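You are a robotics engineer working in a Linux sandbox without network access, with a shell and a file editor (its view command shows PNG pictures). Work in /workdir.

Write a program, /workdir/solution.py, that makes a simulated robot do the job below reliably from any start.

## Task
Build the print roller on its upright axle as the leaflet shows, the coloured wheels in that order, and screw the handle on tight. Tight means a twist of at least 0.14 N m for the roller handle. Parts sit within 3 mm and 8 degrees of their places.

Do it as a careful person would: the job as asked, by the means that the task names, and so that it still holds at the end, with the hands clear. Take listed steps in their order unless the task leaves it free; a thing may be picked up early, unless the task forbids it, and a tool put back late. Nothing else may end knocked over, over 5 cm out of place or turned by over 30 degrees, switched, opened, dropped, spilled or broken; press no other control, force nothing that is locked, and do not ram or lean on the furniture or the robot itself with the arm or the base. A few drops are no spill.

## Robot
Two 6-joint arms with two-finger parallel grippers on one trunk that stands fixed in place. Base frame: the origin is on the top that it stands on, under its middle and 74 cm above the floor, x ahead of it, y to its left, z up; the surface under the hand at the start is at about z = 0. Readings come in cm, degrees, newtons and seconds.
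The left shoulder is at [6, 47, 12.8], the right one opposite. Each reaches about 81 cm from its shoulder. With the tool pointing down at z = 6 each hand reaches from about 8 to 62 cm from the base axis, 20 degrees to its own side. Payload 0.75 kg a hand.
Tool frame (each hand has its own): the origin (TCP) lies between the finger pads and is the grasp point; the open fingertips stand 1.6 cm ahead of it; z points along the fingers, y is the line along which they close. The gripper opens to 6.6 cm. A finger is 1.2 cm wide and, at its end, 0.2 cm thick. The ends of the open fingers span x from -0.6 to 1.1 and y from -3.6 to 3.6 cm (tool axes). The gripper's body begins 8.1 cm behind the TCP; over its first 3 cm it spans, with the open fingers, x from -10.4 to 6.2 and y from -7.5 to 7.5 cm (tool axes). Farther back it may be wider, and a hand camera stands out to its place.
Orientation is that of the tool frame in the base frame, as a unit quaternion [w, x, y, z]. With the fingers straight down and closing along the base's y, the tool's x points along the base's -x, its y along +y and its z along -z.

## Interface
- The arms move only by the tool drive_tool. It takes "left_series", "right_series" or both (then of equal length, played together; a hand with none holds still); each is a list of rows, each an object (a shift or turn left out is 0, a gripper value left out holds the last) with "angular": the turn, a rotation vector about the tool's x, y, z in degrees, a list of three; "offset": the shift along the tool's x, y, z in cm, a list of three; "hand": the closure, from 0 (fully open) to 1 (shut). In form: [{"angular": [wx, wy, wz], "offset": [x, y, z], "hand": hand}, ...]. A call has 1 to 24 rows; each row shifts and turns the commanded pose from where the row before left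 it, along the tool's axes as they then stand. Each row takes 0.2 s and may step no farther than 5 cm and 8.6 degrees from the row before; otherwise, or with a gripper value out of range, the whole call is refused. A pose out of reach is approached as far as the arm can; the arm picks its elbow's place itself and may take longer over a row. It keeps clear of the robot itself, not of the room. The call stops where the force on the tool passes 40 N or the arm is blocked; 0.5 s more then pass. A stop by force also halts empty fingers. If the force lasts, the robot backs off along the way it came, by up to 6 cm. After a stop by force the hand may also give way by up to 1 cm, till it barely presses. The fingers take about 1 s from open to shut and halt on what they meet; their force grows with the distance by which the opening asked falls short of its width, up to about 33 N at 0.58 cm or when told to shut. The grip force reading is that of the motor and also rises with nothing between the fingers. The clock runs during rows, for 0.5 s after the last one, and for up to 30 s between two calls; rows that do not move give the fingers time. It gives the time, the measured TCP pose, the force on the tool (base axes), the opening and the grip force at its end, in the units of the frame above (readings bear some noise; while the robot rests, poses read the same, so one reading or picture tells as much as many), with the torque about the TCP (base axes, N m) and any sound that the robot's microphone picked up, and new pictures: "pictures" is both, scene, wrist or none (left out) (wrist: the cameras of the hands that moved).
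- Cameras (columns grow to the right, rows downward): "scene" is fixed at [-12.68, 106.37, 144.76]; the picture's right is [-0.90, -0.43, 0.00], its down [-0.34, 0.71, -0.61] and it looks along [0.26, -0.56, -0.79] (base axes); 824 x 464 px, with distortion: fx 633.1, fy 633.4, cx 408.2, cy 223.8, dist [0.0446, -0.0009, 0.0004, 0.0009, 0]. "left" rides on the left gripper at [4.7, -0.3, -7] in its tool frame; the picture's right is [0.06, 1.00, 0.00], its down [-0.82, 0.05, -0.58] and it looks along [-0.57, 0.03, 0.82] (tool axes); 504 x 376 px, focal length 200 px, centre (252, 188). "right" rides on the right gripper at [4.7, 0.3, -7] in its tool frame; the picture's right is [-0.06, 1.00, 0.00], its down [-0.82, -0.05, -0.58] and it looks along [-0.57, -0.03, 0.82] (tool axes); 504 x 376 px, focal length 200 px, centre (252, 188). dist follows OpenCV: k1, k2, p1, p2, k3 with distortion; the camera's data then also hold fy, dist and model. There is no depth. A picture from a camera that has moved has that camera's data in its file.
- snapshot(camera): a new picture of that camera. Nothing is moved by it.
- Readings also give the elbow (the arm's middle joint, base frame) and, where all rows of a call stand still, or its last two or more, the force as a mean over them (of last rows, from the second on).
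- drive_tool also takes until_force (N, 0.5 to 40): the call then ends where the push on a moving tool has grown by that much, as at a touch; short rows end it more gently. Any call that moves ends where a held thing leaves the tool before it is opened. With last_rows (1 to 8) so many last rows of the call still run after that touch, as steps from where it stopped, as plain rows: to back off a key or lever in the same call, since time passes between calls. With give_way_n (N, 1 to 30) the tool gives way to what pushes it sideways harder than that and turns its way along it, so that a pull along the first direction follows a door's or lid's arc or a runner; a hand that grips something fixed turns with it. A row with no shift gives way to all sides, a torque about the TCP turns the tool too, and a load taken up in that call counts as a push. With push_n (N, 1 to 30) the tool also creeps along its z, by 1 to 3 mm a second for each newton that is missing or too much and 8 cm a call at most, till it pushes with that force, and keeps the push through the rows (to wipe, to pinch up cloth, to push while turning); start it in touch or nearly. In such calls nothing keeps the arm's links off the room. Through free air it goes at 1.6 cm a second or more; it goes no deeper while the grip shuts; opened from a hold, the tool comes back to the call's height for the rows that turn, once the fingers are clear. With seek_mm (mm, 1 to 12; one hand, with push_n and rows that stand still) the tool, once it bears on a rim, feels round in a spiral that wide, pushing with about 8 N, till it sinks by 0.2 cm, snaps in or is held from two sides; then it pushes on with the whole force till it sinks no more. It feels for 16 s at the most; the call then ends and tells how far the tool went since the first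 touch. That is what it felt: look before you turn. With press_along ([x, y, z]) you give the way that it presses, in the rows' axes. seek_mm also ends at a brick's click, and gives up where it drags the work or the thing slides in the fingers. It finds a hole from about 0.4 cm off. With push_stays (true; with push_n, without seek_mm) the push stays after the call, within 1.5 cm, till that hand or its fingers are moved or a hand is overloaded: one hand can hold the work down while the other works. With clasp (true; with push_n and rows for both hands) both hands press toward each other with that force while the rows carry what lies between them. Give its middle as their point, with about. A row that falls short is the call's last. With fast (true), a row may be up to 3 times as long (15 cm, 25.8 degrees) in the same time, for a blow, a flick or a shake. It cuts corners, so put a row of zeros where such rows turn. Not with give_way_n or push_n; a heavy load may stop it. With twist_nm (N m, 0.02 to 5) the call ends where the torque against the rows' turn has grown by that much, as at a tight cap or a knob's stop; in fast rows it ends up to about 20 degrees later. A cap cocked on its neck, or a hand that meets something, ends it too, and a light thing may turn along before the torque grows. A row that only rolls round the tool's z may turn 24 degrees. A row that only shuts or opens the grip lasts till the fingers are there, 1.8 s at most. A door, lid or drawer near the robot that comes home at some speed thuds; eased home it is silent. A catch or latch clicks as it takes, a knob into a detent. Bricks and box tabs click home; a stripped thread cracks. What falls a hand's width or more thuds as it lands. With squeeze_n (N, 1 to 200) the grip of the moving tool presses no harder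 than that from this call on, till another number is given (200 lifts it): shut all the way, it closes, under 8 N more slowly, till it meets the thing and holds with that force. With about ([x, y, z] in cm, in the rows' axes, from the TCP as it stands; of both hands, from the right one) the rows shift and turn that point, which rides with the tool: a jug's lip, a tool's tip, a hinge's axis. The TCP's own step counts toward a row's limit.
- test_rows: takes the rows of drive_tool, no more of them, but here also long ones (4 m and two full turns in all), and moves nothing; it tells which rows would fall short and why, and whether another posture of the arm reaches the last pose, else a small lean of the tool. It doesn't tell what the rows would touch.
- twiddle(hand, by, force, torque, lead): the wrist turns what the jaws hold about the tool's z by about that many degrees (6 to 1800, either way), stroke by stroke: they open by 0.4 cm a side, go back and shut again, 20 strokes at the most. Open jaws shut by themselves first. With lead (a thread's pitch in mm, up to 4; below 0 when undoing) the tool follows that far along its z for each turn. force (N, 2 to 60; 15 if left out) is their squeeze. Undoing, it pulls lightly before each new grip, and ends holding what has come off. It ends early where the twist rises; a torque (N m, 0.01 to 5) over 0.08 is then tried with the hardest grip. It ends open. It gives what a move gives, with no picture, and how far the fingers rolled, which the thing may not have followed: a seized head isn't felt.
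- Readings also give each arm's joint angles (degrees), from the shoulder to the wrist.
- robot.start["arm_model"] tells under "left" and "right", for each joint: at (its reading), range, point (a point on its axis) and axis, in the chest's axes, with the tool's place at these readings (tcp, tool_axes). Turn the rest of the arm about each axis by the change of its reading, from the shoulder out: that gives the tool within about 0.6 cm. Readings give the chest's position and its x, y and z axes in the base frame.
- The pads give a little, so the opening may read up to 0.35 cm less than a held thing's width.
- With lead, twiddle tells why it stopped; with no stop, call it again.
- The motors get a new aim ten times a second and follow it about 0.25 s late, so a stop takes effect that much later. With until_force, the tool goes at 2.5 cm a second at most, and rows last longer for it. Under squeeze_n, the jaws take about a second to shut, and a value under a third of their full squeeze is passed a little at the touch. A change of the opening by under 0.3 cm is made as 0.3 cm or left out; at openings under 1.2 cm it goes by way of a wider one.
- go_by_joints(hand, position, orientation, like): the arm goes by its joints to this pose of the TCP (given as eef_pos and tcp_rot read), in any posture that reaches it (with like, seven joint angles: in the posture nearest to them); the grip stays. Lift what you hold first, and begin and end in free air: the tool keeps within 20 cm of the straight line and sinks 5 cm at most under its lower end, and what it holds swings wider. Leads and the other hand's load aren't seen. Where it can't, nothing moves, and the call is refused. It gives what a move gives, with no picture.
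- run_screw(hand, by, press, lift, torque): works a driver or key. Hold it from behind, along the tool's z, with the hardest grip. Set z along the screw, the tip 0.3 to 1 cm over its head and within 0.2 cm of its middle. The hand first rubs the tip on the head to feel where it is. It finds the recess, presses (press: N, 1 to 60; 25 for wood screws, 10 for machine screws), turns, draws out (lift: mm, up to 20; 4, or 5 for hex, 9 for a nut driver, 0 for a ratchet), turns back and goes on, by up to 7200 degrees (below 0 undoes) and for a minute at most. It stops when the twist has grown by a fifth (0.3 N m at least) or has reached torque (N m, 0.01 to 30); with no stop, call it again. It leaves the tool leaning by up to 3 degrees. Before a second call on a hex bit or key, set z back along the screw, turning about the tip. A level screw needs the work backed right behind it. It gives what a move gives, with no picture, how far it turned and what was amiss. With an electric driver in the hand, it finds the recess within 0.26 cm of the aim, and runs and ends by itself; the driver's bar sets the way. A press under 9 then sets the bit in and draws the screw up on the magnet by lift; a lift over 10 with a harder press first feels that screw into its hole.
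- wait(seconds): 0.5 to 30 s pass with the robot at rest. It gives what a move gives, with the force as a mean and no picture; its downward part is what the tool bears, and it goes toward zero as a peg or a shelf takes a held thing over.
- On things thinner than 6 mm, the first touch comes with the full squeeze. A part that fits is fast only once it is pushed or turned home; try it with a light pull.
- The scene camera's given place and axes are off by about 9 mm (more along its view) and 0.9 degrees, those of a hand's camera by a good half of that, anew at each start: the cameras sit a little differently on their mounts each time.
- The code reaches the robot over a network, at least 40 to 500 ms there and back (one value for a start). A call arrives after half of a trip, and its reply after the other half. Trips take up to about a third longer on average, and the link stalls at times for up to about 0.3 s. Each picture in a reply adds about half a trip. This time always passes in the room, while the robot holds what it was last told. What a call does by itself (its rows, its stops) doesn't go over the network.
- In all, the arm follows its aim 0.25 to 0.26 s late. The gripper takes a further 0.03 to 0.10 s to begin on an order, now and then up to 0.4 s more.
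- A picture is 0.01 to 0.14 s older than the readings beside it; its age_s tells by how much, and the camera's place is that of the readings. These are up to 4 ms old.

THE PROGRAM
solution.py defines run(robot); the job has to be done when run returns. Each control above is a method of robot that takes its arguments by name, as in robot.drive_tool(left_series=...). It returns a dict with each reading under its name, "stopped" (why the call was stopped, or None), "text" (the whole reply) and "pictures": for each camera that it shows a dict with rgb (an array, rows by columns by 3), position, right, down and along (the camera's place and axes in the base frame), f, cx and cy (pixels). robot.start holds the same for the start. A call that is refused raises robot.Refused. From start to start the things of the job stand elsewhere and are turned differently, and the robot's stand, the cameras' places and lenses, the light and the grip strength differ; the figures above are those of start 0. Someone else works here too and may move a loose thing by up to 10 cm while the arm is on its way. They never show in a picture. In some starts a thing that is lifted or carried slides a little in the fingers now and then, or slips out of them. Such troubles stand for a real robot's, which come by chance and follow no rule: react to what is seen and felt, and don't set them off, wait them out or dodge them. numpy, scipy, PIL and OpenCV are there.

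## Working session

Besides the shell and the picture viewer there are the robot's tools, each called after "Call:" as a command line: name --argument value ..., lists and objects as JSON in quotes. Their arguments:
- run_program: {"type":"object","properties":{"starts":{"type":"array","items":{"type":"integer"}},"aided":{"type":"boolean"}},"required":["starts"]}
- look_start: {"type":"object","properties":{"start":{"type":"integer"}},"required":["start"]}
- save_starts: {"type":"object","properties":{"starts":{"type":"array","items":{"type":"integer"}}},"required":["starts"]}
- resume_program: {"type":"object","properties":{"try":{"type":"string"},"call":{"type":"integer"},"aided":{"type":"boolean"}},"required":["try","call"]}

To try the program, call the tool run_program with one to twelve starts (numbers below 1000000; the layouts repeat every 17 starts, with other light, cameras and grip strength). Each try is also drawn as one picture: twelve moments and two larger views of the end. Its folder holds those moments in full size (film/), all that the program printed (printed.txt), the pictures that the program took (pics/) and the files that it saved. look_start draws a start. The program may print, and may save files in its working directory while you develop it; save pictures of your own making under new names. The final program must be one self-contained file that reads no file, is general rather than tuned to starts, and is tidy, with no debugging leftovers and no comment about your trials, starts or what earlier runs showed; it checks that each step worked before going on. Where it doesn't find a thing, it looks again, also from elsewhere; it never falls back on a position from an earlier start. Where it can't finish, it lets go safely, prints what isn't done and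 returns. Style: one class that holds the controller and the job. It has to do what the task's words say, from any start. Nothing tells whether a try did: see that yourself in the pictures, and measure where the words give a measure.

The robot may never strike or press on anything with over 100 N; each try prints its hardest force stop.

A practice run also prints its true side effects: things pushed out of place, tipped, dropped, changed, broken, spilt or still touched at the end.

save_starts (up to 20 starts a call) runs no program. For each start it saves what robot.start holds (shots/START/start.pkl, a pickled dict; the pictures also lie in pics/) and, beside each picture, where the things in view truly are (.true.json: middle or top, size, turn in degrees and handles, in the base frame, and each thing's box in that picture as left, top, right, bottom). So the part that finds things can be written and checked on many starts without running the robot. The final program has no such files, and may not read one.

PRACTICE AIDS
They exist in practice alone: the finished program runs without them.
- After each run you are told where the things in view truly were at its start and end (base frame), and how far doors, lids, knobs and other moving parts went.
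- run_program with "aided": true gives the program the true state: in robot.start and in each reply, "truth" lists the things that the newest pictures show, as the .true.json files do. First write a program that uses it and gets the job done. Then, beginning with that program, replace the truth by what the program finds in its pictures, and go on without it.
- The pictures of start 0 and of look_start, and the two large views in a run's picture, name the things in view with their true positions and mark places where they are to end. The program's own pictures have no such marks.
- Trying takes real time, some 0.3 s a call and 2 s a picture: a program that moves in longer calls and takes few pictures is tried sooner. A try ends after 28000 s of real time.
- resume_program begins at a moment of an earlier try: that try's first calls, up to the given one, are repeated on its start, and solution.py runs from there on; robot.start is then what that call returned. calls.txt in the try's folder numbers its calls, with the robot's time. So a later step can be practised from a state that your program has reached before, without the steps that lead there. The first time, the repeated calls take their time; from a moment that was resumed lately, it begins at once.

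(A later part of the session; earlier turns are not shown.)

```bash
cd /workdir; ls; wc -l src/*; cat src/a_head.py
```

```text
__pycache__
dev
pics
runs
shots
solution.py
src
start0
  206 src/a_head.py
  278 src/b_robot.py
  332 src/c_vision.py
  592 src/d_job.py
   43 src/z_dev.py
 1451 total
"""Builds the print roller on its upright axle and screws the handle on.

Lengths are in cm and angles in degrees; a pose is a 4 x 4 matrix. The arms and the hand cameras are not quite
where they read, so the program calibrates them on what it sees and works in that calibrated frame.
"""
from collections import Counter
from itertools import permutations, product
from types import SimpleNamespace as Record

import cv2
import numpy as np
from scipy.optimize import least_squares
from scipy.spatial.transform import Rotation

# The robot.
HANDS = ("left", "right")
SIDE = {"left": 1, "right": -1}
SHOULDER = {hand: np.array([6.0, 47.0 * SIDE[hand], 12.8]) for hand in HANDS}
UPPER_ARM, FOREARM, WRIST_TO_TOOL = (6.0, 0.0, 30.0), 30.0, 19.97
JOINT_LOW = np.array([-75, -100, 27, -120, 14, -168])  # of the left arm; the right one is its mirror image
JOINT_HIGH = np.array([64, 67, 165, 120, 116, 168])
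# How far each joint's aim must lie from it, going down and going up: with the tool 40 cm out, and more per 20 cm.
JOINT_LAG = np.array([[(-0.17, -2.0, -0.8, -0.15, -0.2, -0.25), (0.17, -0.15, 0.1, 0.15, 0.2, 0.25)],
                      [(0, -0.9, -0.1, 0, 0, 0), (0, -0.3, -0.1, 0, 0, 0)]])
LAG_DOUBT = np.array([[(0.15, 0.5, 0.3, 0.15, 0.15, 0.15)] * 2, [(0, 0.25, 0.15, 0, 0, 0)] * 2])
ERROR_SIZES = np.array([0.4, 0.4, 0.4, 1.5, 2.5, 2.5,  # joint offsets
                        0.5, 0.5, 0.5, 0.7, 0.7, 0.7,  # turn and shift of the camera on its mount
                        0.8, 0.8, 0.4])  # shift of the shoulder
OPENING = 6.6
TIP_Z, TIP_FAR, TIP_NEAR = 1.6, -0.25, 0.78  # a fingertip's edge in the tool frame, seen from the camera
FAR_EDGE, NEAR_EDGE = (-0.32, 0.08, -1.0), (0.17, 0.54, -1.0)  # the edges that run back from its corners
FINGER_X = (TIP_FAR + TIP_NEAR) / 2
BODY_Z = -8.1
CAMERA_AXIS = np.array([-0.57, 0.0, 0.82])
FINGER_BALLS = np.array([(0.25, 0.2, 1.2, 0.55), (0.25, 0.6, 0.0, 0.9), (0.25, 1.2, -1.8, 1.4), (0.2, 2.0, -4.8, 2.1)])
BODY_BALLS = np.array([(0, y, -10, 2.0) for y in (-6, -3, 3, 6)]  # centre and radius, in the tool frame
                      + [(x, y, -10, 2.0) for x in (-8.6, -5.5, -2.5) for y in (-1.2, 1.2)]
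                      + [(4.6, y, -8.2, 2.0) for y in (-1, 1)] + [(2, 0, -12, 4), (0, 0, -16, 4), (0, 0, -20, 4.5)])
ROBOT_POSTS = [(0, 0, 8, 8), (0, 0, 4, 150), (6, 47, 11, 8), (6, -47, 11, 8)]  # x, y, radius and top
PARKED = (26, 44, 26, 0, -10)  # x, y, z, yaw and pitch of the left hand; the right one is its mirror image
LOOKOUTS = ((24, 40, 26, 10, -5), (38, 28, 26, 100, -8), (30, 20, 26, 0, -24), (24, 27, 26, -45, -25),
            (37, 31, 25, -90, -12), (35, 15, 26, -140, -5), (31, 36, 27, -178, -3))
LOOKOUT_OFFSETS = ((0, 0, 0, 0, 0), (-1, -4, 0, 22, 0), (3, 4, 0, -22, 0))

# The kit. A part's frame lies at its centre, with z along its axis; the handle's bore opens toward -z.
WHEELS = ("yellow wheel", "green wheel", "red wheel", "purple wheel")
SIZES = {**{wheel: (2.54, 1.6) for wheel in WHEELS},  # radius and height
         "spacer": (1.9, 0.9), "end disc": (2.2, 0.9), "handle": (1.5, 5.5)}
STOCK = {**{kind: 1 for kind in SIZES}, "spacer": 3}
HOLE, HANDLE_FLATS, HANDLE_BEVEL = 1.5, 2.6, 0.18
HANDLE_OVERLAP = 2.8  # how far the fingers reach down the handle to turn it
APPROACH = 6.0  # how far the hand comes straight down to a part, and lifts it
RELAY_COST = 1.6  # of setting a part down and taking it anew, against the strain of a pose
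SHAFT, SHAFT_TOP, CHAMFER_TOP, CHAMFER_WIDTH = 1.4, 16.7, 17.1, 0.84
STUD_RADIUS, STUD_TOP = 0.4, 18.4
THREAD_START, THREAD_END = 17.7, 17.2  # levels of the handle's underside
SNUG, TIGHT = 0.11, 0.34  # N m as read at the wrist, its friction included
FLANGE_RADIUS, FLANGE_TOP = 2.2, 7.1
SOCKET_RADIUS, SOCKET_TOP = 2.85, 4.1
LEAFLET_WIDTH, LEAFLET_HEIGHT, LEAFLET_LEAN = 42.0, 30.4, 30.0
WHEEL_PANELS = ((-5.1, 23.5), (15.2, 23.5), (-5.1, 14.6), (15.2, 14.6))  # the new part in steps 2, 4, 6 and 8
TOP_VIEW_PANEL = (15.2, 4.8)

# Colours against the wood of the table: ranges of log red/green, log blue/green and log green.
COLOURS = {
    "yellow wheel": ((-0.28, 0.08), (-3.0, -0.18), (-0.3, 3.0)),
    "green wheel": ((-3.0, -0.4), (-0.6, 0.0), (-1.0, 3.0)),
    "red wheel": ((0.4, 3.0), (-0.05, 0.45), (-1.5, 3.0)),
    "purple wheel": ((0.0, 0.45), (0.55, 3.0), (-1.5, 3.0)),
    "spacer": ((-0.32, -0.09), (0.18, 0.48), (-0.3, 3.0)),
    "end disc": ((-0.05, 0.22), (0.055, 0.36), (-1.4, 0.1)),
    "handle": ((-3.0, -0.14), (0.49, 3.0), (-1.7, 3.0)),
}
PRINTED_COLOURS = ((0.03, -0.35), (-0.47, -0.07), (0.45, 0.28), (0.14, 0.76))  # of the wheels on the leaflet


class Trouble(Exception):
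    """A step did not work, and may be tried again."""


class Stuck(Exception):
    """The job cannot go on."""


def shift(x=0.0, y=0.0, z=0.0):
    """The pose that shifts by so much; arrays give a stack of poses."""
    offset = np.stack(np.broadcast_arrays(x, y, z), axis=-1)
    pose = np.broadcast_to(np.eye(4), offset.shape[:-1] + (4, 4)).copy()
    pose[..., :3, 3] = offset
    return pose


def turn(axis, angle):
    """The pose that turns about the axis "x", "y" or "z"; an array gives a stack of poses."""
    angle = np.radians(angle)
    i, j = {"x": (1, 2), "y": (2, 0), "z": (0, 1)}[axis]
    pose = np.broadcast_to(np.eye(4), angle.shape + (4, 4)).copy()
    pose[..., i, i] = pose[..., j, j] = np.cos(angle)
    pose[..., j, i] = np.sin(angle)
    pose[..., i, j] = -np.sin(angle)
    return pose


def downward(position, yaw, pitch=0.0):
    """A tool pose with the fingers down; a negative pitch swings them away from the camera's side."""
    return shift(*position) @ turn("z", yaw) @ turn("y", 180.0 + pitch)


def step_pose(step):
    """The pose of a rotation vector and a shift, given as six numbers."""
    pose = shift(*step[..., 3:].T)
    pose[..., :3, :3] = Rotation.from_rotvec(step[..., :3], degrees=True).as_matrix()
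    return pose


def step_between(start, end):
    """The rotation vector and the shift from one pose to another, in the axes of the first."""
    pose = np.linalg.inv(start) @ end
    return np.concatenate([Rotation.from_matrix(pose[..., :3, :3]).as_rotvec(degrees=True), pose[..., :3, 3]], -1)


def place(pose, points):
    """Points of a pose's frame in the frame around it."""
    origin = pose[..., None, :3, 3] if pose.ndim > 2 else pose[:3, 3]
    return np.asarray(points, float) @ np.swapaxes(pose[..., :3, :3], -1, -2) + origin


def heading(vector):
    return np.degrees(np.arctan2(vector[1], vector[0]))


def apart(pose, other):
    """The distance between two poses along the table."""
    return np.linalg.norm((pose - other)[:2, 3])


def upright(pose):
    return abs(pose[2, 2]) > 0.7


def top_of(kind, pose):
    return pose[2, 3] + (SIZES[kind][1] / 2 if upright(pose) else SIZES[kind][0])


def wrap(angle, period=360.0):
    return (angle + period / 2) % period - period / 2


def arm_frames(hand, joints):
    """The poses of the forearm and of the tool at these joint angles."""
    waist, shoulder, elbow, roll, wrist, twist = np.moveaxis(joints, -1, 0)
    forearm = shift(*SHOULDER[hand]) @ turn("z", waist) @ turn("y", shoulder) @ shift(*UPPER_ARM) @ turn("y", elbow)
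    tool = forearm @ shift(z=FOREARM) @ turn("z", roll) @ turn("y", wrist) @ turn("z", twist) @ shift(z=WRIST_TO_TOOL)
    return forearm, tool


def arm_joints(hand, tool):
    """The joint angles that give this tool pose; out of reach, the arm comes out stretched."""
    x, y, z = np.moveaxis(tool[..., :3, 3] - WRIST_TO_TOOL * tool[..., :3, 2] - SHOULDER[hand], -1, 0)
    upper, crook = np.linalg.norm(UPPER_ARM), np.arctan2(UPPER_ARM[0], UPPER_ARM[2])
    bend = np.arccos(np.clip((x * x + y * y + z * z - upper ** 2 - FOREARM ** 2) / (2 * upper * FOREARM), -1, 1))
    lean = np.arctan2(np.hypot(x, y), z) - np.arctan2(FOREARM * np.sin(bend), upper + FOREARM * np.cos(bend))
    waist, shoulder, elbow = np.degrees([np.arctan2(y, x), lean - crook, bend + crook])
    rest = turn("y", -shoulder - elbow) @ turn("z", -waist) @ tool
    wrist = np.degrees([np.arctan2(rest[..., 1, 2], rest[..., 0, 2]), np.arccos(np.clip(rest[..., 2, 2], -1, 1)),
                        np.arctan2(rest[..., 2, 1], -rest[..., 2, 0])])
    return np.stack([waist, shoulder, elbow, *wrist], axis=-1)


def line(start, end, count=6):
    """Samples of a straight edge, as rows of point and tangent."""
    start, end = np.array(start, float), np.array(end, float)
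    points = np.linspace(start, end, count + 2)[1:-1]
    return np.c_[points, np.tile((end - start) / np.linalg.norm(end - start), (count, 1))]


def arc(radius, z, count, middle=0.0, span=360.0):
    """Samples of an arc round the z axis, as rows of point and tangent."""
    angle = np.radians(middle + span * (np.arange(count) - (count - 1) / 2) / count)
    cos, sin, zero = np.cos(angle), np.sin(angle), np.zeros(count)
    return np.c_[radius * cos, radius * sin, zero + z, -sin, cos, zero]


def polygon(flats, z, sides):
    """The corners of a regular polygon that has flats across the y axis."""
    return arc(flats / 2 / np.cos(np.pi / sides), z, sides, middle=90.0)[:, :3]


def solid_edges(rings, eye, count, creases=True):
    """Samples of the edges that an eye sees of the convex solid that these polygons span, the lowest first.

    Without creases, the edges inside its outline are left out unless they run along z.
    """
    rings = np.array(rings)
    levels, sides = rings.shape[:2]
    faces = [[(0, i) for i in reversed(range(sides))], [(levels - 1, i) for i in range(sides)]]
    faces += [[(k, i), (k, (i + 1) % sides), (k + 1, (i + 1) % sides), (k + 1, i)]
              for k in range(levels - 1) for i in range(sides)]
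    edges = Counter()
    for face in faces:
        a, b, c = (rings[corner] for corner in face[:3])
        if np.cross(b - a, c - b) @ (eye - a) > 0:
            edges.update(tuple(sorted(edge)) for edge in zip(face, face[1:] + face[:1]))
    return np.vstack([line(rings[a], rings[b], count) for (a, b), shared in sorted(edges.items())
                      if np.linalg.norm(rings[a] - rings[b]) > 0.5
                      and (creases or shared == 1 or np.allclose(rings[a][:2], rings[b][:2]))])
```

```bash
cd /workdir; cat src/b_robot.py
```

```text
class RollerBuilder:
    """The controller of both arms, and the job."""

    def __init__(self, robot):
        self.robot = robot
        self.random = np.random.default_rng(1)
        self.arms = {hand: Record(errors=np.zeros(15), lag=JOINT_LAG.copy(), course=np.ones(6, int), load=None,
                                  doubt=np.diag(np.r_[np.zeros(6), LAG_DOUBT.ravel() ** 2]), parked=False,
                                  wood=np.array([0.2, -0.33, 4.9], np.float32)) for hand in HANDS}
        self.read(robot.start)
        for hand, arm in self.arms.items():
            picture = robot.start["pictures"][hand]
            camera = np.r_[np.array([picture[key] for key in ("right", "down", "along", "position")]).T, [[0, 0, 0, 1]]]
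            arm.mount = step_pose(step_between(arm_frames(hand, arm.joints)[1], camera))
            self.guess_aim(hand)
        self.sightings, self.parts, self.stack, self.last_seen = [], [], [], {}
        self.axle = self.leaflet = None
        self.unchecked = False  # whether a part has left the fingers at the axle and has not been looked for there

    # ---- The arms ----

    def read(self, reply):
        for hand, arm in self.arms.items():
            pose = shift(*reply[f"{hand}_eef_pos"])
            pose[:3, :3] = Rotation.from_quat(np.roll(reply[f"{hand}_tcp_rot"], -1)).as_matrix()
            arm.joints = arm_joints(hand, pose)
            arm.opening = reply[f"{hand}_gripper_width"]
        return reply

    def tool(self, hand, joints=None):
        """The calibrated pose of the tool, now or at these joint readings."""
        arm = self.arms[hand]
        return shift(*arm.errors[12:]) @ arm_frames(hand, (arm.joints if joints is None else joints) + arm.errors[:6])[1]

    def joints_for(self, hand, tool):
        """The joint readings at which the tool has this calibrated pose."""
        errors = self.arms[hand].errors
        return arm_joints(hand, shift(*-errors[12:]) @ tool) - errors[:6]

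    def mount(self, hand):
        """The calibrated pose of the camera in the tool frame."""
        arm = self.arms[hand]
        return shift(*arm.errors[9:12]) @ arm.mount @ step_pose(np.r_[arm.errors[6:9], 0, 0, 0])

    def rows(self, hand, aims):
        """The rows that take the hand's aim through these poses, with long steps split."""
        poses = [self.arms[hand].aim]
        for aim in aims:
            step = step_between(poses[-1], aim)
            pieces = int(max(np.linalg.norm(step[:3]) / 8.4, np.linalg.norm(step[3:]) / 4.9)) + 1
            poses += list(poses[-1] @ step_pose(np.linspace(0, 1, pieces + 1)[1:, None] * step))
        steps = step_between(np.array(poses[:-1]), np.array(poses[1:]))
        return [{"angular": step[:3].tolist(), "offset": step[3:].tolist()} for step in steps]

    def drive(self, hand, rows, look=False, **options):
        """Plays rows in as many calls as they need; gives the last reply."""
        for first in range(0, len(rows), 24):
            if look and first + 24 >= len(rows):
                options["pictures"] = "wrist"
            reply = self.read(self.robot.drive_tool(**{f"{hand}_series": rows[first:first + 24]}, **options))
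            if reply["stopped"] or "out of reach" in reply["text"]:
                say("STOP", reply["text"])  #dbg
                self.guess_aim(hand)
                raise Trouble(f"the {hand} arm was stopped")
        return reply

    def lag_terms(self, hand, joints):
        """The matrix that turns the arm's table of lags into the lag of each joint on its present course."""
        reach = np.linalg.norm(arm_frames(hand, joints)[1][:2, 3] - SHOULDER[hand][:2])
        course = self.arms[hand].course
        return np.kron([1, reach / 20 - 2], np.c_[np.diag(1 - course), np.diag(course)])

    def aim_for(self, hand, joints):
        return arm_frames(hand, joints + self.lag_terms(hand, joints) @ self.arms[hand].lag.ravel())[1]

    def guess_aim(self, hand):
        """Guesses the robot's own aim where it is not known: at the start, after a stop and after its own skills."""
        arm = self.arms[hand]
        arm.aim = arm.anchor = self.aim_for(hand, arm.joints)
        arm.doubt[:6] = arm.doubt[:, :6] = 0
        arm.doubt[:6, :6] = np.diag([1.0, 1.0, 1.0, 0.3, 0.3, 0.6])

    def learn_lag(self, hand, wanted):
        """A Kalman step on the lags and on the guessed aim, from how far a free move ended off its goal."""
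        arm = self.arms[hand]
        nudged = arm.anchor @ step_pose(0.01 * np.eye(6)) @ np.linalg.inv(arm.anchor) @ arm.aim
        effect = np.c_[100 * (arm_joints(hand, nudged) - arm_joints(hand, arm.aim)).T, -self.lag_terms(hand, wanted)]
        gain = arm.doubt @ effect.T @ np.linalg.inv(effect @ arm.doubt @ effect.T + 0.05 * np.eye(6))
        change = gain @ (arm.joints - wanted)
        arm.doubt = arm.doubt - gain @ effect @ arm.doubt + np.diag(np.r_[np.zeros(6), LAG_DOUBT.ravel() ** 2 / 200])
        arm.aim = arm.anchor @ step_pose(change[:6]) @ np.linalg.inv(arm.anchor) @ arm.aim
        arm.lag += change[6:].reshape(arm.lag.shape)

    def follow(self, hand, path, opening=None, look=False, free=True):
        """Follows a path of joint readings, aiming ahead of each joint by its lag; may give a view at the end."""
        arm = self.arms[hand]
        aims = []
        for change, joints in zip(np.diff([arm.joints, *path], axis=0), path):
            arm.course = np.where(abs(change) > 0.01, change > 0, arm.course)
            aims.append(self.aim_for(hand, joints))
        rows = self.rows(hand, aims) + [{}]
        if opening is not None:
            rows[0]["hand"] = 1 - opening / OPENING
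        arm.aim = aims[-1]
        reply = self.drive(hand, rows, look)
        say("   follow", hand, len(rows), "t", reply["time_s"], "miss", arm.joints - path[-1], "xyz", self.tool(hand)[:3, 3] - self.tool(hand, path[-1])[:3, 3], "F", reply[hand + "_force"], "w", arm.opening, "course", arm.course)  #dbg
        if free:
            self.learn_lag(hand, path[-1])
        return self.take_view(hand, reply["pictures"][hand]) if look else None

    @staticmethod
    def eased(length):
        """Shares of a way for rows of a mean length of one, slow at both ends."""
        count = int(length) + 1
        return (1 - np.cos(np.pi * np.arange(1, count + 1) / count)) / 2

    def glide(self, hand, goal, pace=1.2, **options):
        """Moves the tool straight to a pose, by about so many cm a row."""
        start = self.tool(hand)
        step = step_between(start, goal)
        shares = self.eased(max(np.linalg.norm(step[:3]) / 4, np.linalg.norm(step[3:])) / pace)
        path = self.joints_for(hand, start @ step_pose(shares[:, None] * step))
        if self.joint_margin(hand, path[-1]) < -5 or np.abs(np.diff([self.arms[hand].joints, *path], axis=0)).max() > 30:
            raise Trouble(f"the {hand} arm cannot go straight there")
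        return self.follow(hand, path, **options)

    def miss(self, hand, goal, point=(0, 0, 0)):
        """How far a point of the tool frame is from where it would be with the tool at the goal."""
        return place(self.tool(hand), point) - place(goal, point)

    def settle(self, hand, goal, tolerance=0.1, point=(0, 0, 1), tries=6):
        """Nudges the tool in free air until friction leaves it close enough to the goal."""
        arm, joints, extra = self.arms[hand], self.joints_for(hand, goal), np.zeros(6)
        for _ in range(tries):
            short = joints - arm.joints
            if np.linalg.norm(self.miss(hand, goal, point)) < tolerance and np.abs(short).max() < 0.8:
                break
            short = np.where(abs(short) > 0.06, short, 0)
            onward = (short > 0) == arm.course
            extra = np.where(onward | (short == 0), np.clip(extra + 0.8 * short, -1.5, 1.5), 0)
            arm.course = np.where(short == 0, arm.course, short > 0)
            aim = self.aim_for(hand, joints + extra)
            rows, arm.aim = self.rows(hand, [aim]), aim
            self.drive(hand, rows + [{}])
            say("      nudge", arm.joints - joints, self.miss(hand, goal, point), arm.course)  #dbg

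    def grip(self, hand, opening, **options):
        """Moves the fingers alone."""
        return self.drive(hand, [{"hand": 1 - opening / OPENING}, {}], **options)

    def roll(self, hand, angle, **options):
        """Turns the tool about its own axis; gives the reply."""
        count = int(abs(angle) / 12) + 1
        rows = [{"angular": [0, 0, angle / count]}] * count + [{}] * 3
        reply = self.read(self.robot.drive_tool(**{f"{hand}_series": rows}, **options))
        self.arms[hand].aim = self.arms[hand].aim @ turn("z", angle)
        if reply["stopped"]:
            self.guess_aim(hand)
            if "torque" not in reply["stopped"]:
                raise Trouble(f"the {hand} arm was stopped")
        return reply

    def look(self, hand):
        self.drive(hand, [{}])
        return self.take_view(hand, self.robot.snapshot(camera=hand)["pictures"][hand])

    # ---- Keeping clear ----

    @staticmethod
    def joint_margin(hand, joints):
        joints = joints * (SIDE[hand], 1, 1, 1, 1, 1)
        return np.minimum(joints - JOINT_LOW, JOINT_HIGH - joints).min(axis=-1)

    def posts(self, *ignored):
        """The things on the table as upright posts; until the axle is found, one low post covers the whole table."""
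        if self.axle is None:
            return np.array(ROBOT_POSTS + [(0, 0, 200, STUD_TOP + 1)])
        posts = list(ROBOT_POSTS)
        if not any(thing is self.axle for thing in ignored):
            tiers = [(5.5, 0.6), (SOCKET_RADIUS, min(self.stack_top(), THREAD_END)), (1.0, STUD_TOP)]
            tiers += [(1.6, THREAD_START + SIZES["handle"][1])] * ("handle" in self.stack)
            posts += [(*self.axle.pose[:2, 3], *tier) for tier in tiers]
        for part in self.parts:
            if not any(thing is part for thing in ignored):
                middles = place(part.pose, [(0, 0, -1.4), (0, 0, 1.4)] if part.kind == "handle" else [(0, 0, 0)])
                posts += [(x, y, SIZES[part.kind][0] + 0.2, top_of(part.kind, part.pose)) for x, y, _ in middles]
        return np.array(posts)

    def room_at(self, points, posts):
        """The distance from points to the nearest post or to the leaflet."""
        aside = np.linalg.norm(points[..., None, :2] - posts[:, :2], axis=-1) - posts[:, 2]
        above = points[..., None, 2] - posts[:, 3]
        room = np.where((aside > 0) & (above > 0), np.hypot(aside, above), np.maximum(aside, above)).min(axis=-1)
        if self.leaflet:
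            x, y, z = np.moveaxis(place(np.linalg.inv(self.leaflet.pose), points), -1, 0)
            sin, cos = np.sin(np.radians(LEAFLET_LEAN)), np.cos(np.radians(LEAFLET_LEAN))
            outside = np.max([abs(x) - LEAFLET_WIDTH / 2, z * sin - y * cos, z - LEAFLET_HEIGHT * cos], axis=0)
            room = np.minimum(room, outside - 0.5)
        return room

    def clearance(self, hand, joints, opening, posts, load=None):
        """The least gap between the arm, with what it holds, and the things around it, at each set of joints."""
        fingers = FINGER_BALLS + (0, opening / 2, 0, 0)
        balls = np.r_[BODY_BALLS, fingers, fingers * (1, -1, 1, 1)]
        if load:
            radius, height = SIZES[load.kind]
            if load.kind == "handle":
                middles, size = [(0, 0, z) for z in (-1.5, 0, 1.5)], radius
            else:
                middles, size = arc(radius - height / 2, 0, 10)[:, :3], height / 2
            balls = np.r_[balls, np.c_[place(load.grip, middles), np.full(len(middles), size)]]
        forearm = place(arm_frames(hand, joints)[0], [(0, 0, z) for z in (0, 8, 16, 24)])
        points = np.concatenate([forearm, place(self.tool(hand, joints), balls[:, :3])], axis=-2)
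        radii = np.r_[np.full(4, 4.5), balls[:, 3]]
        over_table = (points[..., 2] - radii)[..., :4 + len(BODY_BALLS)].min(axis=-1)
        return np.minimum((self.room_at(points, posts) - radii).min(axis=-1), over_table)

    def strain(self, hand, tools, opening, posts):
        """A cost for each tool pose that grows near joint limits and obstacles, and is endless at them."""
        joints = self.joints_for(hand, tools)
        margin, gap = self.joint_margin(hand, joints), self.clearance(hand, joints, opening, posts)
        cost = np.maximum(0, 1 - margin / 14) ** 2 + np.maximum(0, 1.2 - gap / 2) ** 2 + (joints[..., 3] / 90) ** 2
        return np.where((margin > 0) & (gap > 0.15), cost, np.inf)

    def route(self, hand, goal, opening, then=()):
        """A clear path of joints to a tool pose, from which the poses after it are in reach; or None."""
        arm, posts = self.arms[hand], np.r_[self.posts(), [(0, 0, 200, 2.0)]]
        ends = np.array([arm.joints, self.joints_for(hand, goal)])
        wanted = min(2.0, self.clearance(hand, ends, opening, posts, arm.load).min() - 0.2)
        detours = []
        for tool in self.tool(hand, ends):
            inward = np.r_[SHOULDER[hand][:2] - tool[:2, 3], 0] / np.linalg.norm(SHOULDER[hand][:2] - tool[:2, 3])
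            moves = [pull * inward + (0, 0, max(0, height - tool[2, 3]))
                     for height, pull in ((14, 0), (24, 0), (24, 7), (28, 0), (28, 14), (24, -7))]
            vias = self.joints_for(hand, shift(*np.transpose(moves)) @ tool)
            detours.append([[]] + [[via] for via in vias if self.joint_margin(hand, via) > 0])
        paths = []
        for first, last in product(*detours):
            corners = np.array([ends[0], *first, *last, ends[1]])
            lengths = np.linalg.norm(np.diff(corners, axis=0) / (3.0, 3.0, 4.0, 6.0, 6.0, 6.0), axis=1) + 1e-6
            marks = np.r_[0, np.cumsum(lengths)]
            paths.append(np.transpose([np.interp(self.eased(marks[-1] + 1) * marks[-1], marks, q) for q in corners.T]))
        clear = (path for path in sorted(paths, key=len)
                 if self.clearance(hand, path, opening, posts, arm.load).min() > wanted)
        for path, _ in zip(clear, range(4)):
            if self.in_reach(hand, [*path[::-len(path) // 16][::-1], *(self.joints_for(hand, pose) for pose in then)]):
                return path
        return None

    def in_reach(self, hand, path):
        """Whether the robot would take the arm through these joints without meeting itself."""
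        poses = np.array([self.arms[hand].aim, *arm_frames(hand, np.array(path))[1]])
        rows = [{"angular": step[:3].tolist(), "offset": step[3:].tolist()}
                for step in step_between(poses[:-1], poses[1:])]
        text = self.robot.test_rows(**{f"{hand}_series": rows})["text"]
        if "fall short" in text: say("TEST", text)  #dbg
        return "fall short" not in text

    def travel(self, hand, path, opening=None):
        """Follows a route and gives a view from its end."""
        self.arms[hand].parked = False
        return self.follow(hand, path, opening, look=True)

    @staticmethod
    def station(hand, x, y, z, yaw, pitch):
        """A pose that is given for the left hand, or its mirror image for the right one."""
        return downward((x, y * SIDE[hand], z), yaw * SIDE[hand], pitch)

    def park(self, hand):
        arm = self.arms[hand]
        if not arm.parked:
            path = self.route(hand, self.station(hand, *PARKED), arm.opening)
            if path is None:
                raise Trouble(f"the {hand} arm finds no way back")
            self.follow(hand, path)
            arm.parked = True
```

```bash
cd /workdir; cat src/c_vision.py
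```

```text
    # ---- Pictures ----

    def take_view(self, hand, picture):
        """A hand camera's picture with its colour masks, its slopes and the area that the fingers leave free."""
        rgb = cv2.GaussianBlur(picture["rgb"].astype(np.float32), (0, 0), 0.7)
        red, green, blue = np.moveaxis(np.log(rgb + 8), -1, 0)
        tones = np.dstack([red - green, blue - green, green])
        wood = cv2.inRange(tones, (0.08, -0.7, 4.0), (0.5, -0.15, 6.0)) > 0
        if wood.mean() > 0.03:
            self.arms[hand].wood = np.median(tones[wood], axis=0)
        tones -= self.arms[hand].wood
        opponent = cv2.transform(rgb, np.array([[0.33, 0.33, 0.33], [0.9, -0.9, 0], [0, -0.9, 0.9]]))
        view = Record(hand=hand, joints=self.arms[hand].joints, opening=self.arms[hand].opening, rgb=rgb, tones=tones,
                      focal=picture["f"], centre=np.array([picture["cx"], picture["cy"]]) - 0.5,
                      masks={kind: cv2.inRange(tones, *zip(*ranges)) for kind, ranges in COLOURS.items()},
                      slopes=[cv2.Sobel(opponent, -1, dx, 1 - dx, scale=1 / 8) for dx in (1, 0)])
        self.mask_fingers(view)
        return view

    def mask_fingers(self, view):
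        view.free = np.zeros(view.rgb.shape[:2], np.uint8)
        view.free[3:-3, 3:-3] = 255
        to_camera = np.linalg.inv(self.mount(view.hand))
        for side in (1, -1):
            corners, backs = (self.pixels(view, place(to_camera, p)) for p in self.finger_corners(side, view.opening))
            ends = corners + 900 * (backs - corners) / np.linalg.norm(backs - corners, axis=1, keepdims=True)
            wedge = np.int32([*corners, *ends[::-1]])
            cv2.fillPoly(view.free, [wedge], 0)
            cv2.polylines(view.free, [wedge], True, 0, 5)

    @staticmethod
    def finger_corners(side, opening):
        """The two corners of a fingertip and a point on the edge behind each, in the tool frame."""
        corners = np.array([[x, opening / 2 + 0.02, TIP_Z] for x in (TIP_FAR, TIP_NEAR)])
        return corners * (1, side, 1), (corners + 2 * np.array([FAR_EDGE, NEAR_EDGE])) * (1, side, 1)

    @staticmethod
    def pixels(view, points):
        """Where points of the camera's frame lie in its picture."""
        return view.centre + view.focal * points[..., :2] / np.maximum(points[..., 2:], 1e-3)

    @staticmethod
    def sample(image, pixels):
        grid = np.clip(pixels, -9, 9999).astype(np.float32).reshape(-1, pixels.shape[-2], 2)
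        return cv2.remap(image, grid, None, cv2.INTER_LINEAR).reshape(pixels.shape[:-1] + image.shape[2:])

    def camera(self, view):
        return self.tool(view.hand, view.joints) @ self.mount(view.hand)

    def project(self, view, points):
        return self.pixels(view, place(np.linalg.inv(self.camera(view)), points))

    def point_at(self, view, pixel, height):
        """The point at this height that a pixel shows; a ray that never comes down gives a far one."""
        camera = self.camera(view)
        ray = camera[:3, :3] @ np.r_[(pixel - view.centre) / view.focal, 1]
        return camera[:3, 3] + ray * (height - camera[2, 3]) / min(ray[2], -1e-3)

    # ---- Fitting shapes to pictures ----

    @staticmethod
    def shape(kind, eye):
        """What an eye sees of a thing: its edges, and spots inside and outside its colour."""
        toward, none = heading(eye), np.empty((0, 6))
        if kind == "leaflet":
            lean, half = turn("x", 90 - LEAFLET_LEAN), LEAFLET_WIDTH / 2
            corners = place(lean, [(-half, LEAFLET_HEIGHT, 0), (-half, 0, 0), (half, 0, 0), (half, LEAFLET_HEIGHT, 0)])
            margin = [(x, y, 0) for x in (-19, -11.5, -8.5, -1.5, 1.5, 8.5, 19.7) for y in (1.6, 10.5)]
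            drawn = [(x, y, 0) for x, y in WHEEL_PANELS] + list(arc(1.8, 0, 6)[:, :3] + (*TOP_VIEW_PANEL, 0))
            table = [(x, -1.5, 0) for x in (-18, -6, 6, 18)] + [(x * (half + 1.5), 0.5, 0) for x in (-1, -1, 1, 1)]
            return Record(edges=np.vstack([line(a, b, 12) for a, b in zip(corners, corners[1:])]), colour="spacer",
                          inside=place(lean, margin), outside=np.r_[place(lean, drawn), table])
        if kind == "socket":
            edges = [arc(FLANGE_RADIUS, FLANGE_TOP, 12, toward, 220), arc(SOCKET_RADIUS, SOCKET_TOP, 8, toward, 180)]
            inside = [arc(1.6, FLANGE_TOP, 6, toward, 220), arc(2.4, SOCKET_TOP, 6, toward, 160),
                      arc(SOCKET_RADIUS, 2.0, 6, toward, 120)]
            outside = [arc(4.2, z, 2, toward, 360) for z in (1, 3, 5, 7)] + [arc(4.6, 0, 4, toward, 120)]
            return Record(edges=np.vstack(edges), inside=np.vstack(inside), outside=np.vstack(outside),
                          colour="end disc")
        if kind == "shaft":
            shaft = solid_edges([polygon(SHAFT, z, 4) for z in (SHAFT_TOP - 4, SHAFT_TOP)], eye, 10)
            shaft = shaft[shaft[:, 2] > SHAFT_TOP - 4]
            flanks = [line((x, y, CHAMFER_TOP), (x, y, STUD_TOP)) for x, y, *_ in arc(STUD_RADIUS, 0, 2, toward)]
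            crown = arc(STUD_RADIUS - 0.06, STUD_TOP - 0.04, 6, toward + 180, 150)
            far = (shaft[:, 2] == SHAFT_TOP) & (shaft[:, :2] @ eye[:2] < 0)
            return Record(edges=np.vstack([shaft[~far], *flanks, crown]), inside=none, outside=none, colour=None)
        radius, height = SIZES[kind]
        if kind == "handle":
            half = [polygon(HANDLE_FLATS, height / 2 - HANDLE_BEVEL, 6), polygon(HANDLE_FLATS - 0.33, height / 2, 6)]
            edges = solid_edges([ring * (1, 1, -1) for ring in half[::-1]] + half, eye, 6, creases=False)
            inside = [arc(0.9, z, 6) for z in (-2, 0, 2)]
            outside = [arc(radius + 0.6, z, 2, toward) for z in range(-2, 3)]
            return Record(edges=edges, inside=np.vstack(inside), outside=np.vstack(outside), colour=kind)
        top = height / 2
        corners = polygon(HOLE, top, 4)
        edges = [arc(radius, top, 32), arc(radius, -top, 8, toward, 120)]
        edges += [line(corners[i - 1], corners[i], 7) for i in range(4)]
        outside = [arc(radius + 0.5, top, 8, toward + 180, 200), arc(radius + 0.5, -top, 6, toward, 160)]
        return Record(edges=np.vstack(edges), inside=arc(radius / 2 + 0.5, top, 16), outside=np.vstack(outside),
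                      colour=kind)

    def match(self, view, shape, poses):
        """How well a shape at these poses in the camera's frame lies on edges and colour, and how much is in view."""
        pixels = self.pixels(view, place(poses, shape.edges[:, :3]))
        along = self.pixels(view, place(poses, shape.edges[:, :3] + 0.01 * shape.edges[:, 3:])) - pixels
        along /= np.linalg.norm(along, axis=-1, keepdims=True) + 1e-9
        rightward, downwards = (self.sample(slope, pixels) for slope in view.slopes)
        strength = np.linalg.norm(rightward * along[..., 1:] - downwards * along[..., :1], axis=-1)
        free = self.sample(view.free, pixels) / 255
        edges = 0.3 + np.mean(free * (strength / (strength + 8) - 0.3), axis=-1)
        colour = np.zeros_like(edges)
        for spots, sign in ((shape.inside, 1), (shape.outside, -1)):
            if len(spots):
                pixels = self.pixels(view, place(poses, spots[:, :3]))
                shown = self.sample(view.free, pixels) / 255
                share = self.sample(view.masks[shape.colour], pixels) / 255
                colour += sign * (shown * share).sum(axis=-1) / (shown.sum(axis=-1) + 1)
        return edges, colour, free.mean(axis=-1)

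    def search(self, score, pose, spread, crowd=240):
        """The best pose near this one, by evolving a crowd of steps with the given spread."""
        spread = np.array(spread, float)
        steps = self.random.normal(size=(crowd, 6)) * (spread > 0)
        steps[0] = 0
        for _ in range(3 + 3 * np.count_nonzero(spread)):
            scores = score(pose @ step_pose(steps * spread)) - 0.003 * np.sum(steps ** 2, axis=1)
            best = steps[np.argsort(-scores)[:24]]
            a, b, c = best[self.random.integers(24, size=(3, 176))]
            steps = np.r_[best, a + self.random.uniform(0.1, 0.8, (176, 1)) * (b - c)]
        return pose @ step_pose(best[0] * spread)

    def fit(self, views, kind, pose, spread, crowd=240):
        """Fits a thing to these views, from a rough pose and the spread of its turn and shift."""
        from_cameras = [np.linalg.inv(self.camera(view)) for view in views]
        shapes = [self.shape(kind, np.linalg.inv(back @ pose)[:3, 3]) for back in from_cameras]

        def matches(poses):
            return np.mean([self.match(view, shape, back @ poses) for view, shape, back
                            in zip(views, shapes, from_cameras)], axis=0)

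        def score(poses):
            edges, colour, _ = matches(poses)
            return edges + 0.4 * colour

        pose = self.search(score, pose, spread, crowd)
        edges, colour, shown = matches(pose)
        return Record(pose=pose, edges=edges, colour=colour, shown=shown, score=edges + 0.4 * colour)

    # ---- Calibration ----

    def note(self, view, thing, pose, point=(0, 0, 0)):
        """Notes where a view shows a point of a thing that stands still; a thing of None is the tool itself."""
        self.sightings.append(Record(hand=HANDS.index(view.hand), joints=view.joints, thing=thing, point=point,
                                     pixel=self.project(view, place(pose, point)),
                                     lens=Record(focal=view.focal, centre=view.centre)))

    def calibrate(self, tolerance=0.5):
        """Adjusts the arms' errors and the things' places until they explain all sightings."""
        seen = self.sightings
        things = list({id(s.thing): s.thing for s in seen if s.thing}.values())
        index = np.array([[id(t) for t in things].index(id(s.thing)) if s.thing else -1 for s in seen])
        points = np.array([place(s.thing.pose, s.point) if s.thing else s.point for s in seen])
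        hands, joints, pixels = (np.array([getattr(s, name) for s in seen]) for name in ("hand", "joints", "pixel"))

        def residuals(unknowns):
            moves = np.r_[unknowns[30:].reshape(-1, 2), [[0, 0]]]
            moved = np.c_[points[:, :2] + moves[index], points[:, 2], np.ones(len(seen))]
            misses = np.zeros((len(seen), 2))
            for number, hand in enumerate(HANDS):
                self.arms[hand].errors = unknowns[15 * number:15 * number + 15] * ERROR_SIZES
                own = hands == number
                if own.any():
                    tools = np.where(index[own, None, None] < 0, np.eye(4), self.tool(hand, joints[own]))
                    local = np.linalg.solve(tools @ self.mount(hand), moved[own, :, None])[:, :3, 0]
                    misses[own] = self.pixels(seen[own.argmax()].lens, local) - pixels[own]
            return np.r_[misses.ravel() / tolerance, 0.6 * unknowns[:30]]

        start = np.r_[np.ravel([self.arms[hand].errors / ERROR_SIZES for hand in HANDS]), np.zeros(2 * len(things))]
        unknowns = least_squares(residuals, start, loss="soft_l1", ftol=1e-5, max_nfev=60).x
        misses = np.hypot(*residuals(unknowns)[:-30].reshape(-1, 2).T)
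        for thing, move in zip(things, unknowns[30:].reshape(-1, 2)):
            thing.pose = shift(*move) @ thing.pose
        self.sightings = [s for s, miss in zip(seen, misses) if miss < 5 or not s.thing]
        return misses * tolerance

    def note_fingertips(self, views):
        """Finds the open fingertips in the median of one hand's views, in which the room is blurred away."""
        view = Record(**vars(views[0]))
        grey = np.median([each.tones[..., 2] for each in views], axis=0)
        view.slopes = [40 * cv2.Sobel(np.exp(grey), -1, dx, 1 - dx, scale=1 / 8)[..., None].repeat(3, 2)
                       for dx in (1, 0)]
        view.free = np.full_like(view.free, 255)
        view.masks = {"finger": np.uint8(grey < -0.5) * 255}
        back = np.linalg.inv(self.mount(view.hand))
        for side in (1, -1):
            corners, backs = self.finger_corners(side, OPENING)
            middle = corners.mean(axis=0)
            corners, backs = corners - middle, backs - middle
            edges = np.vstack([line(*corners, 12), line(corners[0], backs[0], 12), line(corners[1], backs[1], 12)])
            inside = line(np.zeros(3), backs.mean(axis=0))
            shape = Record(edges=edges, inside=inside, outside=-inside, colour="finger")
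            pose = self.search(lambda poses: np.dot((1, 0.4, 0), self.match(view, shape, back @ poses)),
                               shift(*middle), (0, 0, 3, 0.4, 0.4, 0.1), 600)
            self.note(view, None, self.tool(view.hand, view.joints) @ pose @ shift(*-middle), corners[1] + middle)

    # ---- Finding things ----

    @staticmethod
    def rest_poses(kind):
        """The poses in which a part can rest on the table, over the origin."""
        standing = shift(z=SIZES[kind][1] / 2)
        return [standing, shift(z=HANDLE_FLATS / 2) @ turn("x", 90)] if kind == "handle" else [standing]

    def fit_resting(self, views, kind, pose, looseness):
        """Fits a part that can only turn and shift on the table."""
        up = np.round(abs(pose[2, :3]))
        return self.fit(views, kind, pose, looseness * np.r_[40 * up, 0.4 * (1 - up)])

    def patches(self, view, kind):
        """The middles of the patches that have the colour and the size of such a part, whole and on the table."""
        radius, height = (2.0, HANDLE_FLATS) if kind == "handle" else SIZES[kind]
        body = np.r_[arc(radius, 0, 16), arc(radius, height, 16)][:, :3]
        mask = cv2.medianBlur(view.masks[kind], 3) & view.free
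        clear = cv2.erode(view.free, np.ones((3, 3)))
        middles = []
        for contour in cv2.findContours(mask, cv2.RETR_EXTERNAL, cv2.CHAIN_APPROX_NONE)[0]:
            hull = cv2.moments(cv2.convexHull(contour))
            if hull["m00"] < 40 or np.mean(clear[contour[:, 0, 1], contour[:, 0, 0]] == 0) > 0.12:
                continue
            middle = self.point_at(view, np.array([hull["m10"], hull["m01"]]) / hull["m00"], height / 2)
            outline = cv2.convexHull(np.float32(self.project(view, body + (*middle[:2], 0))))
            if -12 < middle[0] < 75 and abs(middle[1]) < 75 and 0.5 < hull["m00"] / cv2.contourArea(outline) < 1.6:
                middles.append(middle)
        return middles

    def clusters(self, views, kind, reach):
        """The patches of all views as groups of (view, middle) that lie together, the largest first."""
        patches = [(view, middle) for view in views for middle in self.patches(view, kind)]
        groups = []
        while patches:
            middles = np.array([middle for _, middle in patches])
            near = np.linalg.norm(middles[:, None] - middles, axis=2) < reach
            members = near[near.sum(axis=1).argmax()]
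            groups.append([patch for patch, member in zip(patches, members) if member])
            patches = [patch for patch, member in zip(patches, members) if not member]
        return groups

    def find(self, views, kind):
        """The parts of a kind that these views show on the table, the surest first."""
        parts = []
        for group in self.clusters(views, kind, 2.0)[:STOCK[kind] + 4]:
            middle = np.median([middle for _, middle in group], axis=0)
            nearest = sorted((view for view, _ in group), key=lambda v: np.linalg.norm(self.camera(v)[:3, 3] - middle))
            pixel = self.project(nearest[0], middle)
            poses = [shift(*self.point_at(nearest[0], pixel, rest[2, 3])[:2]) @ rest for rest in self.rest_poses(kind)]
            fit = max((self.fit_resting(nearest[:2], kind, pose, 1.1) for pose in poses), key=lambda fit: fit.score)
            fit = self.fit_resting(nearest[:2], kind, fit.pose, 0.3)
            if self.convincing(fit):
                parts.append(Record(kind=kind, pose=fit.pose, views=nearest, fit=fit))
        return parts

    @staticmethod
    def convincing(fit):
        """Whether a fit is good enough to believe in a part that was not expected there."""
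        return fit.edges > 0.48 and fit.colour > 0.72 and fit.shown > 0.5

    @staticmethod
    def plausible(fit):
        """Whether a fit is good enough to believe in a part that was expected there."""
        return fit.edges > 0.43 and fit.colour > 0.5 and fit.shown > 0.4

    def sight(self, view, part):
        """Notes a resting part in one view, if that shows it well."""
        fit = self.fit_resting([view], part.kind, part.pose, 0.25)
        if self.convincing(fit) and fit.shown > 0.8:
            self.note(view, part, fit.pose)

    def calibrate_roughly(self, views):
        """A first calibration on the fingertips and on the colour patches of the parts that cannot be mixed up."""
        for _ in range(2):
            self.sightings = []
            for hand in HANDS:
                self.note_fingertips([view for view in views if view.hand == hand])
            self.calibrate()
        for view in views:
            self.mask_fingers(view)
        for kind in (*WHEELS, "handle"):
            for group in self.clusters(views, kind, 8.0)[:1]:
                mark = Record(pose=shift(*np.median([middle for _, middle in group], axis=0)))
                for view, middle in group:
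                    self.note(view, mark, shift(*middle))
        self.calibrate(1.5)
        self.sightings = [sighting for sighting in self.sightings if not sighting.thing]

    def showing(self, views, points):
        """The views that show these points, the nearest first."""
        shown = [view for view in views if self.sample(view.free, self.project(view, points)).mean() > 170]
        return sorted(shown, key=lambda view: np.linalg.norm(self.camera(view)[:3, 3] - np.mean(points, axis=0)))

    def find_axle(self, views):
        """The axle, found as the tall brown socket that all views agree on, or None."""
        grid = np.array(list(product(range(5, 60), range(-45, 46), (1.5, 3.0, 6.3, 7.2)))).reshape(-1, 4, 3)
        pixels = [self.project(view, grid) for view in views]
        free = [self.sample(view.free, uv) / 255 for view, uv in zip(views, pixels)]
        brown = [self.sample(view.masks["end disc"], uv) / 255 for view, uv in zip(views, pixels)]
        column = grid[np.argmax(np.multiply(free, brown).sum(axis=(0, 2)) / (np.sum(free, axis=(0, 2)) + 8))]
        showing = self.showing(views, column)[:5]
        if len(showing) > 1:
            fit = self.fit(showing, "socket", shift(*column[0, :2]), (0, 0, 0, 1.2, 1.2, 0))
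            if fit.edges > 0.35 and fit.colour > 0.35:
                return Record(pose=fit.pose, fit=fit)
        return None

    def find_leaflet(self, views):
        """The leaflet's place and the order of the wheels on it, or None."""
        fit = self.fit(views, "leaflet", shift(55) @ turn("z", -90), (0, 0, 15, 25, 12, 0), 4000)
        board = fit.pose @ turn("x", 90 - LEAFLET_LEAN)
        showing = self.showing(views, place(board, [(x, y, 0) for x in (-20, 0, 20) for y in (1, 15)]))
        if showing:
            fit = self.fit(showing, "leaflet", fit.pose, (0, 0, 2, 1.5, 1, 0))
            board = fit.pose @ turn("x", 90 - LEAFLET_LEAN)
        patch = np.array(list(product(np.linspace(-1.8, 1.8, 7), np.linspace(-0.8, 0.8, 4), [0])))
        votes = np.zeros((4, 4))
        for (panel, spot), view in product(enumerate(WHEEL_PANELS), views):
            pixels = self.project(view, place(board, patch + (*spot, 0)))
            alike = np.linalg.norm(self.sample(view.tones, pixels)[:, None, :2] - PRINTED_COLOURS, axis=2) < 0.22
            votes[panel] += np.mean(alike & (self.sample(view.free, pixels) > 0)[:, None], axis=0)
        order = list(max(permutations(range(4)), key=lambda order: votes[range(4), order].sum()))
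        if fit.colour < 0.4 or list(votes.argmax(axis=1)) != order or votes.max(axis=1).min() < 0.3:
            return None
        return Record(pose=fit.pose, wheels=[WHEELS[number] for number in order], fit=fit, votes=votes)
```

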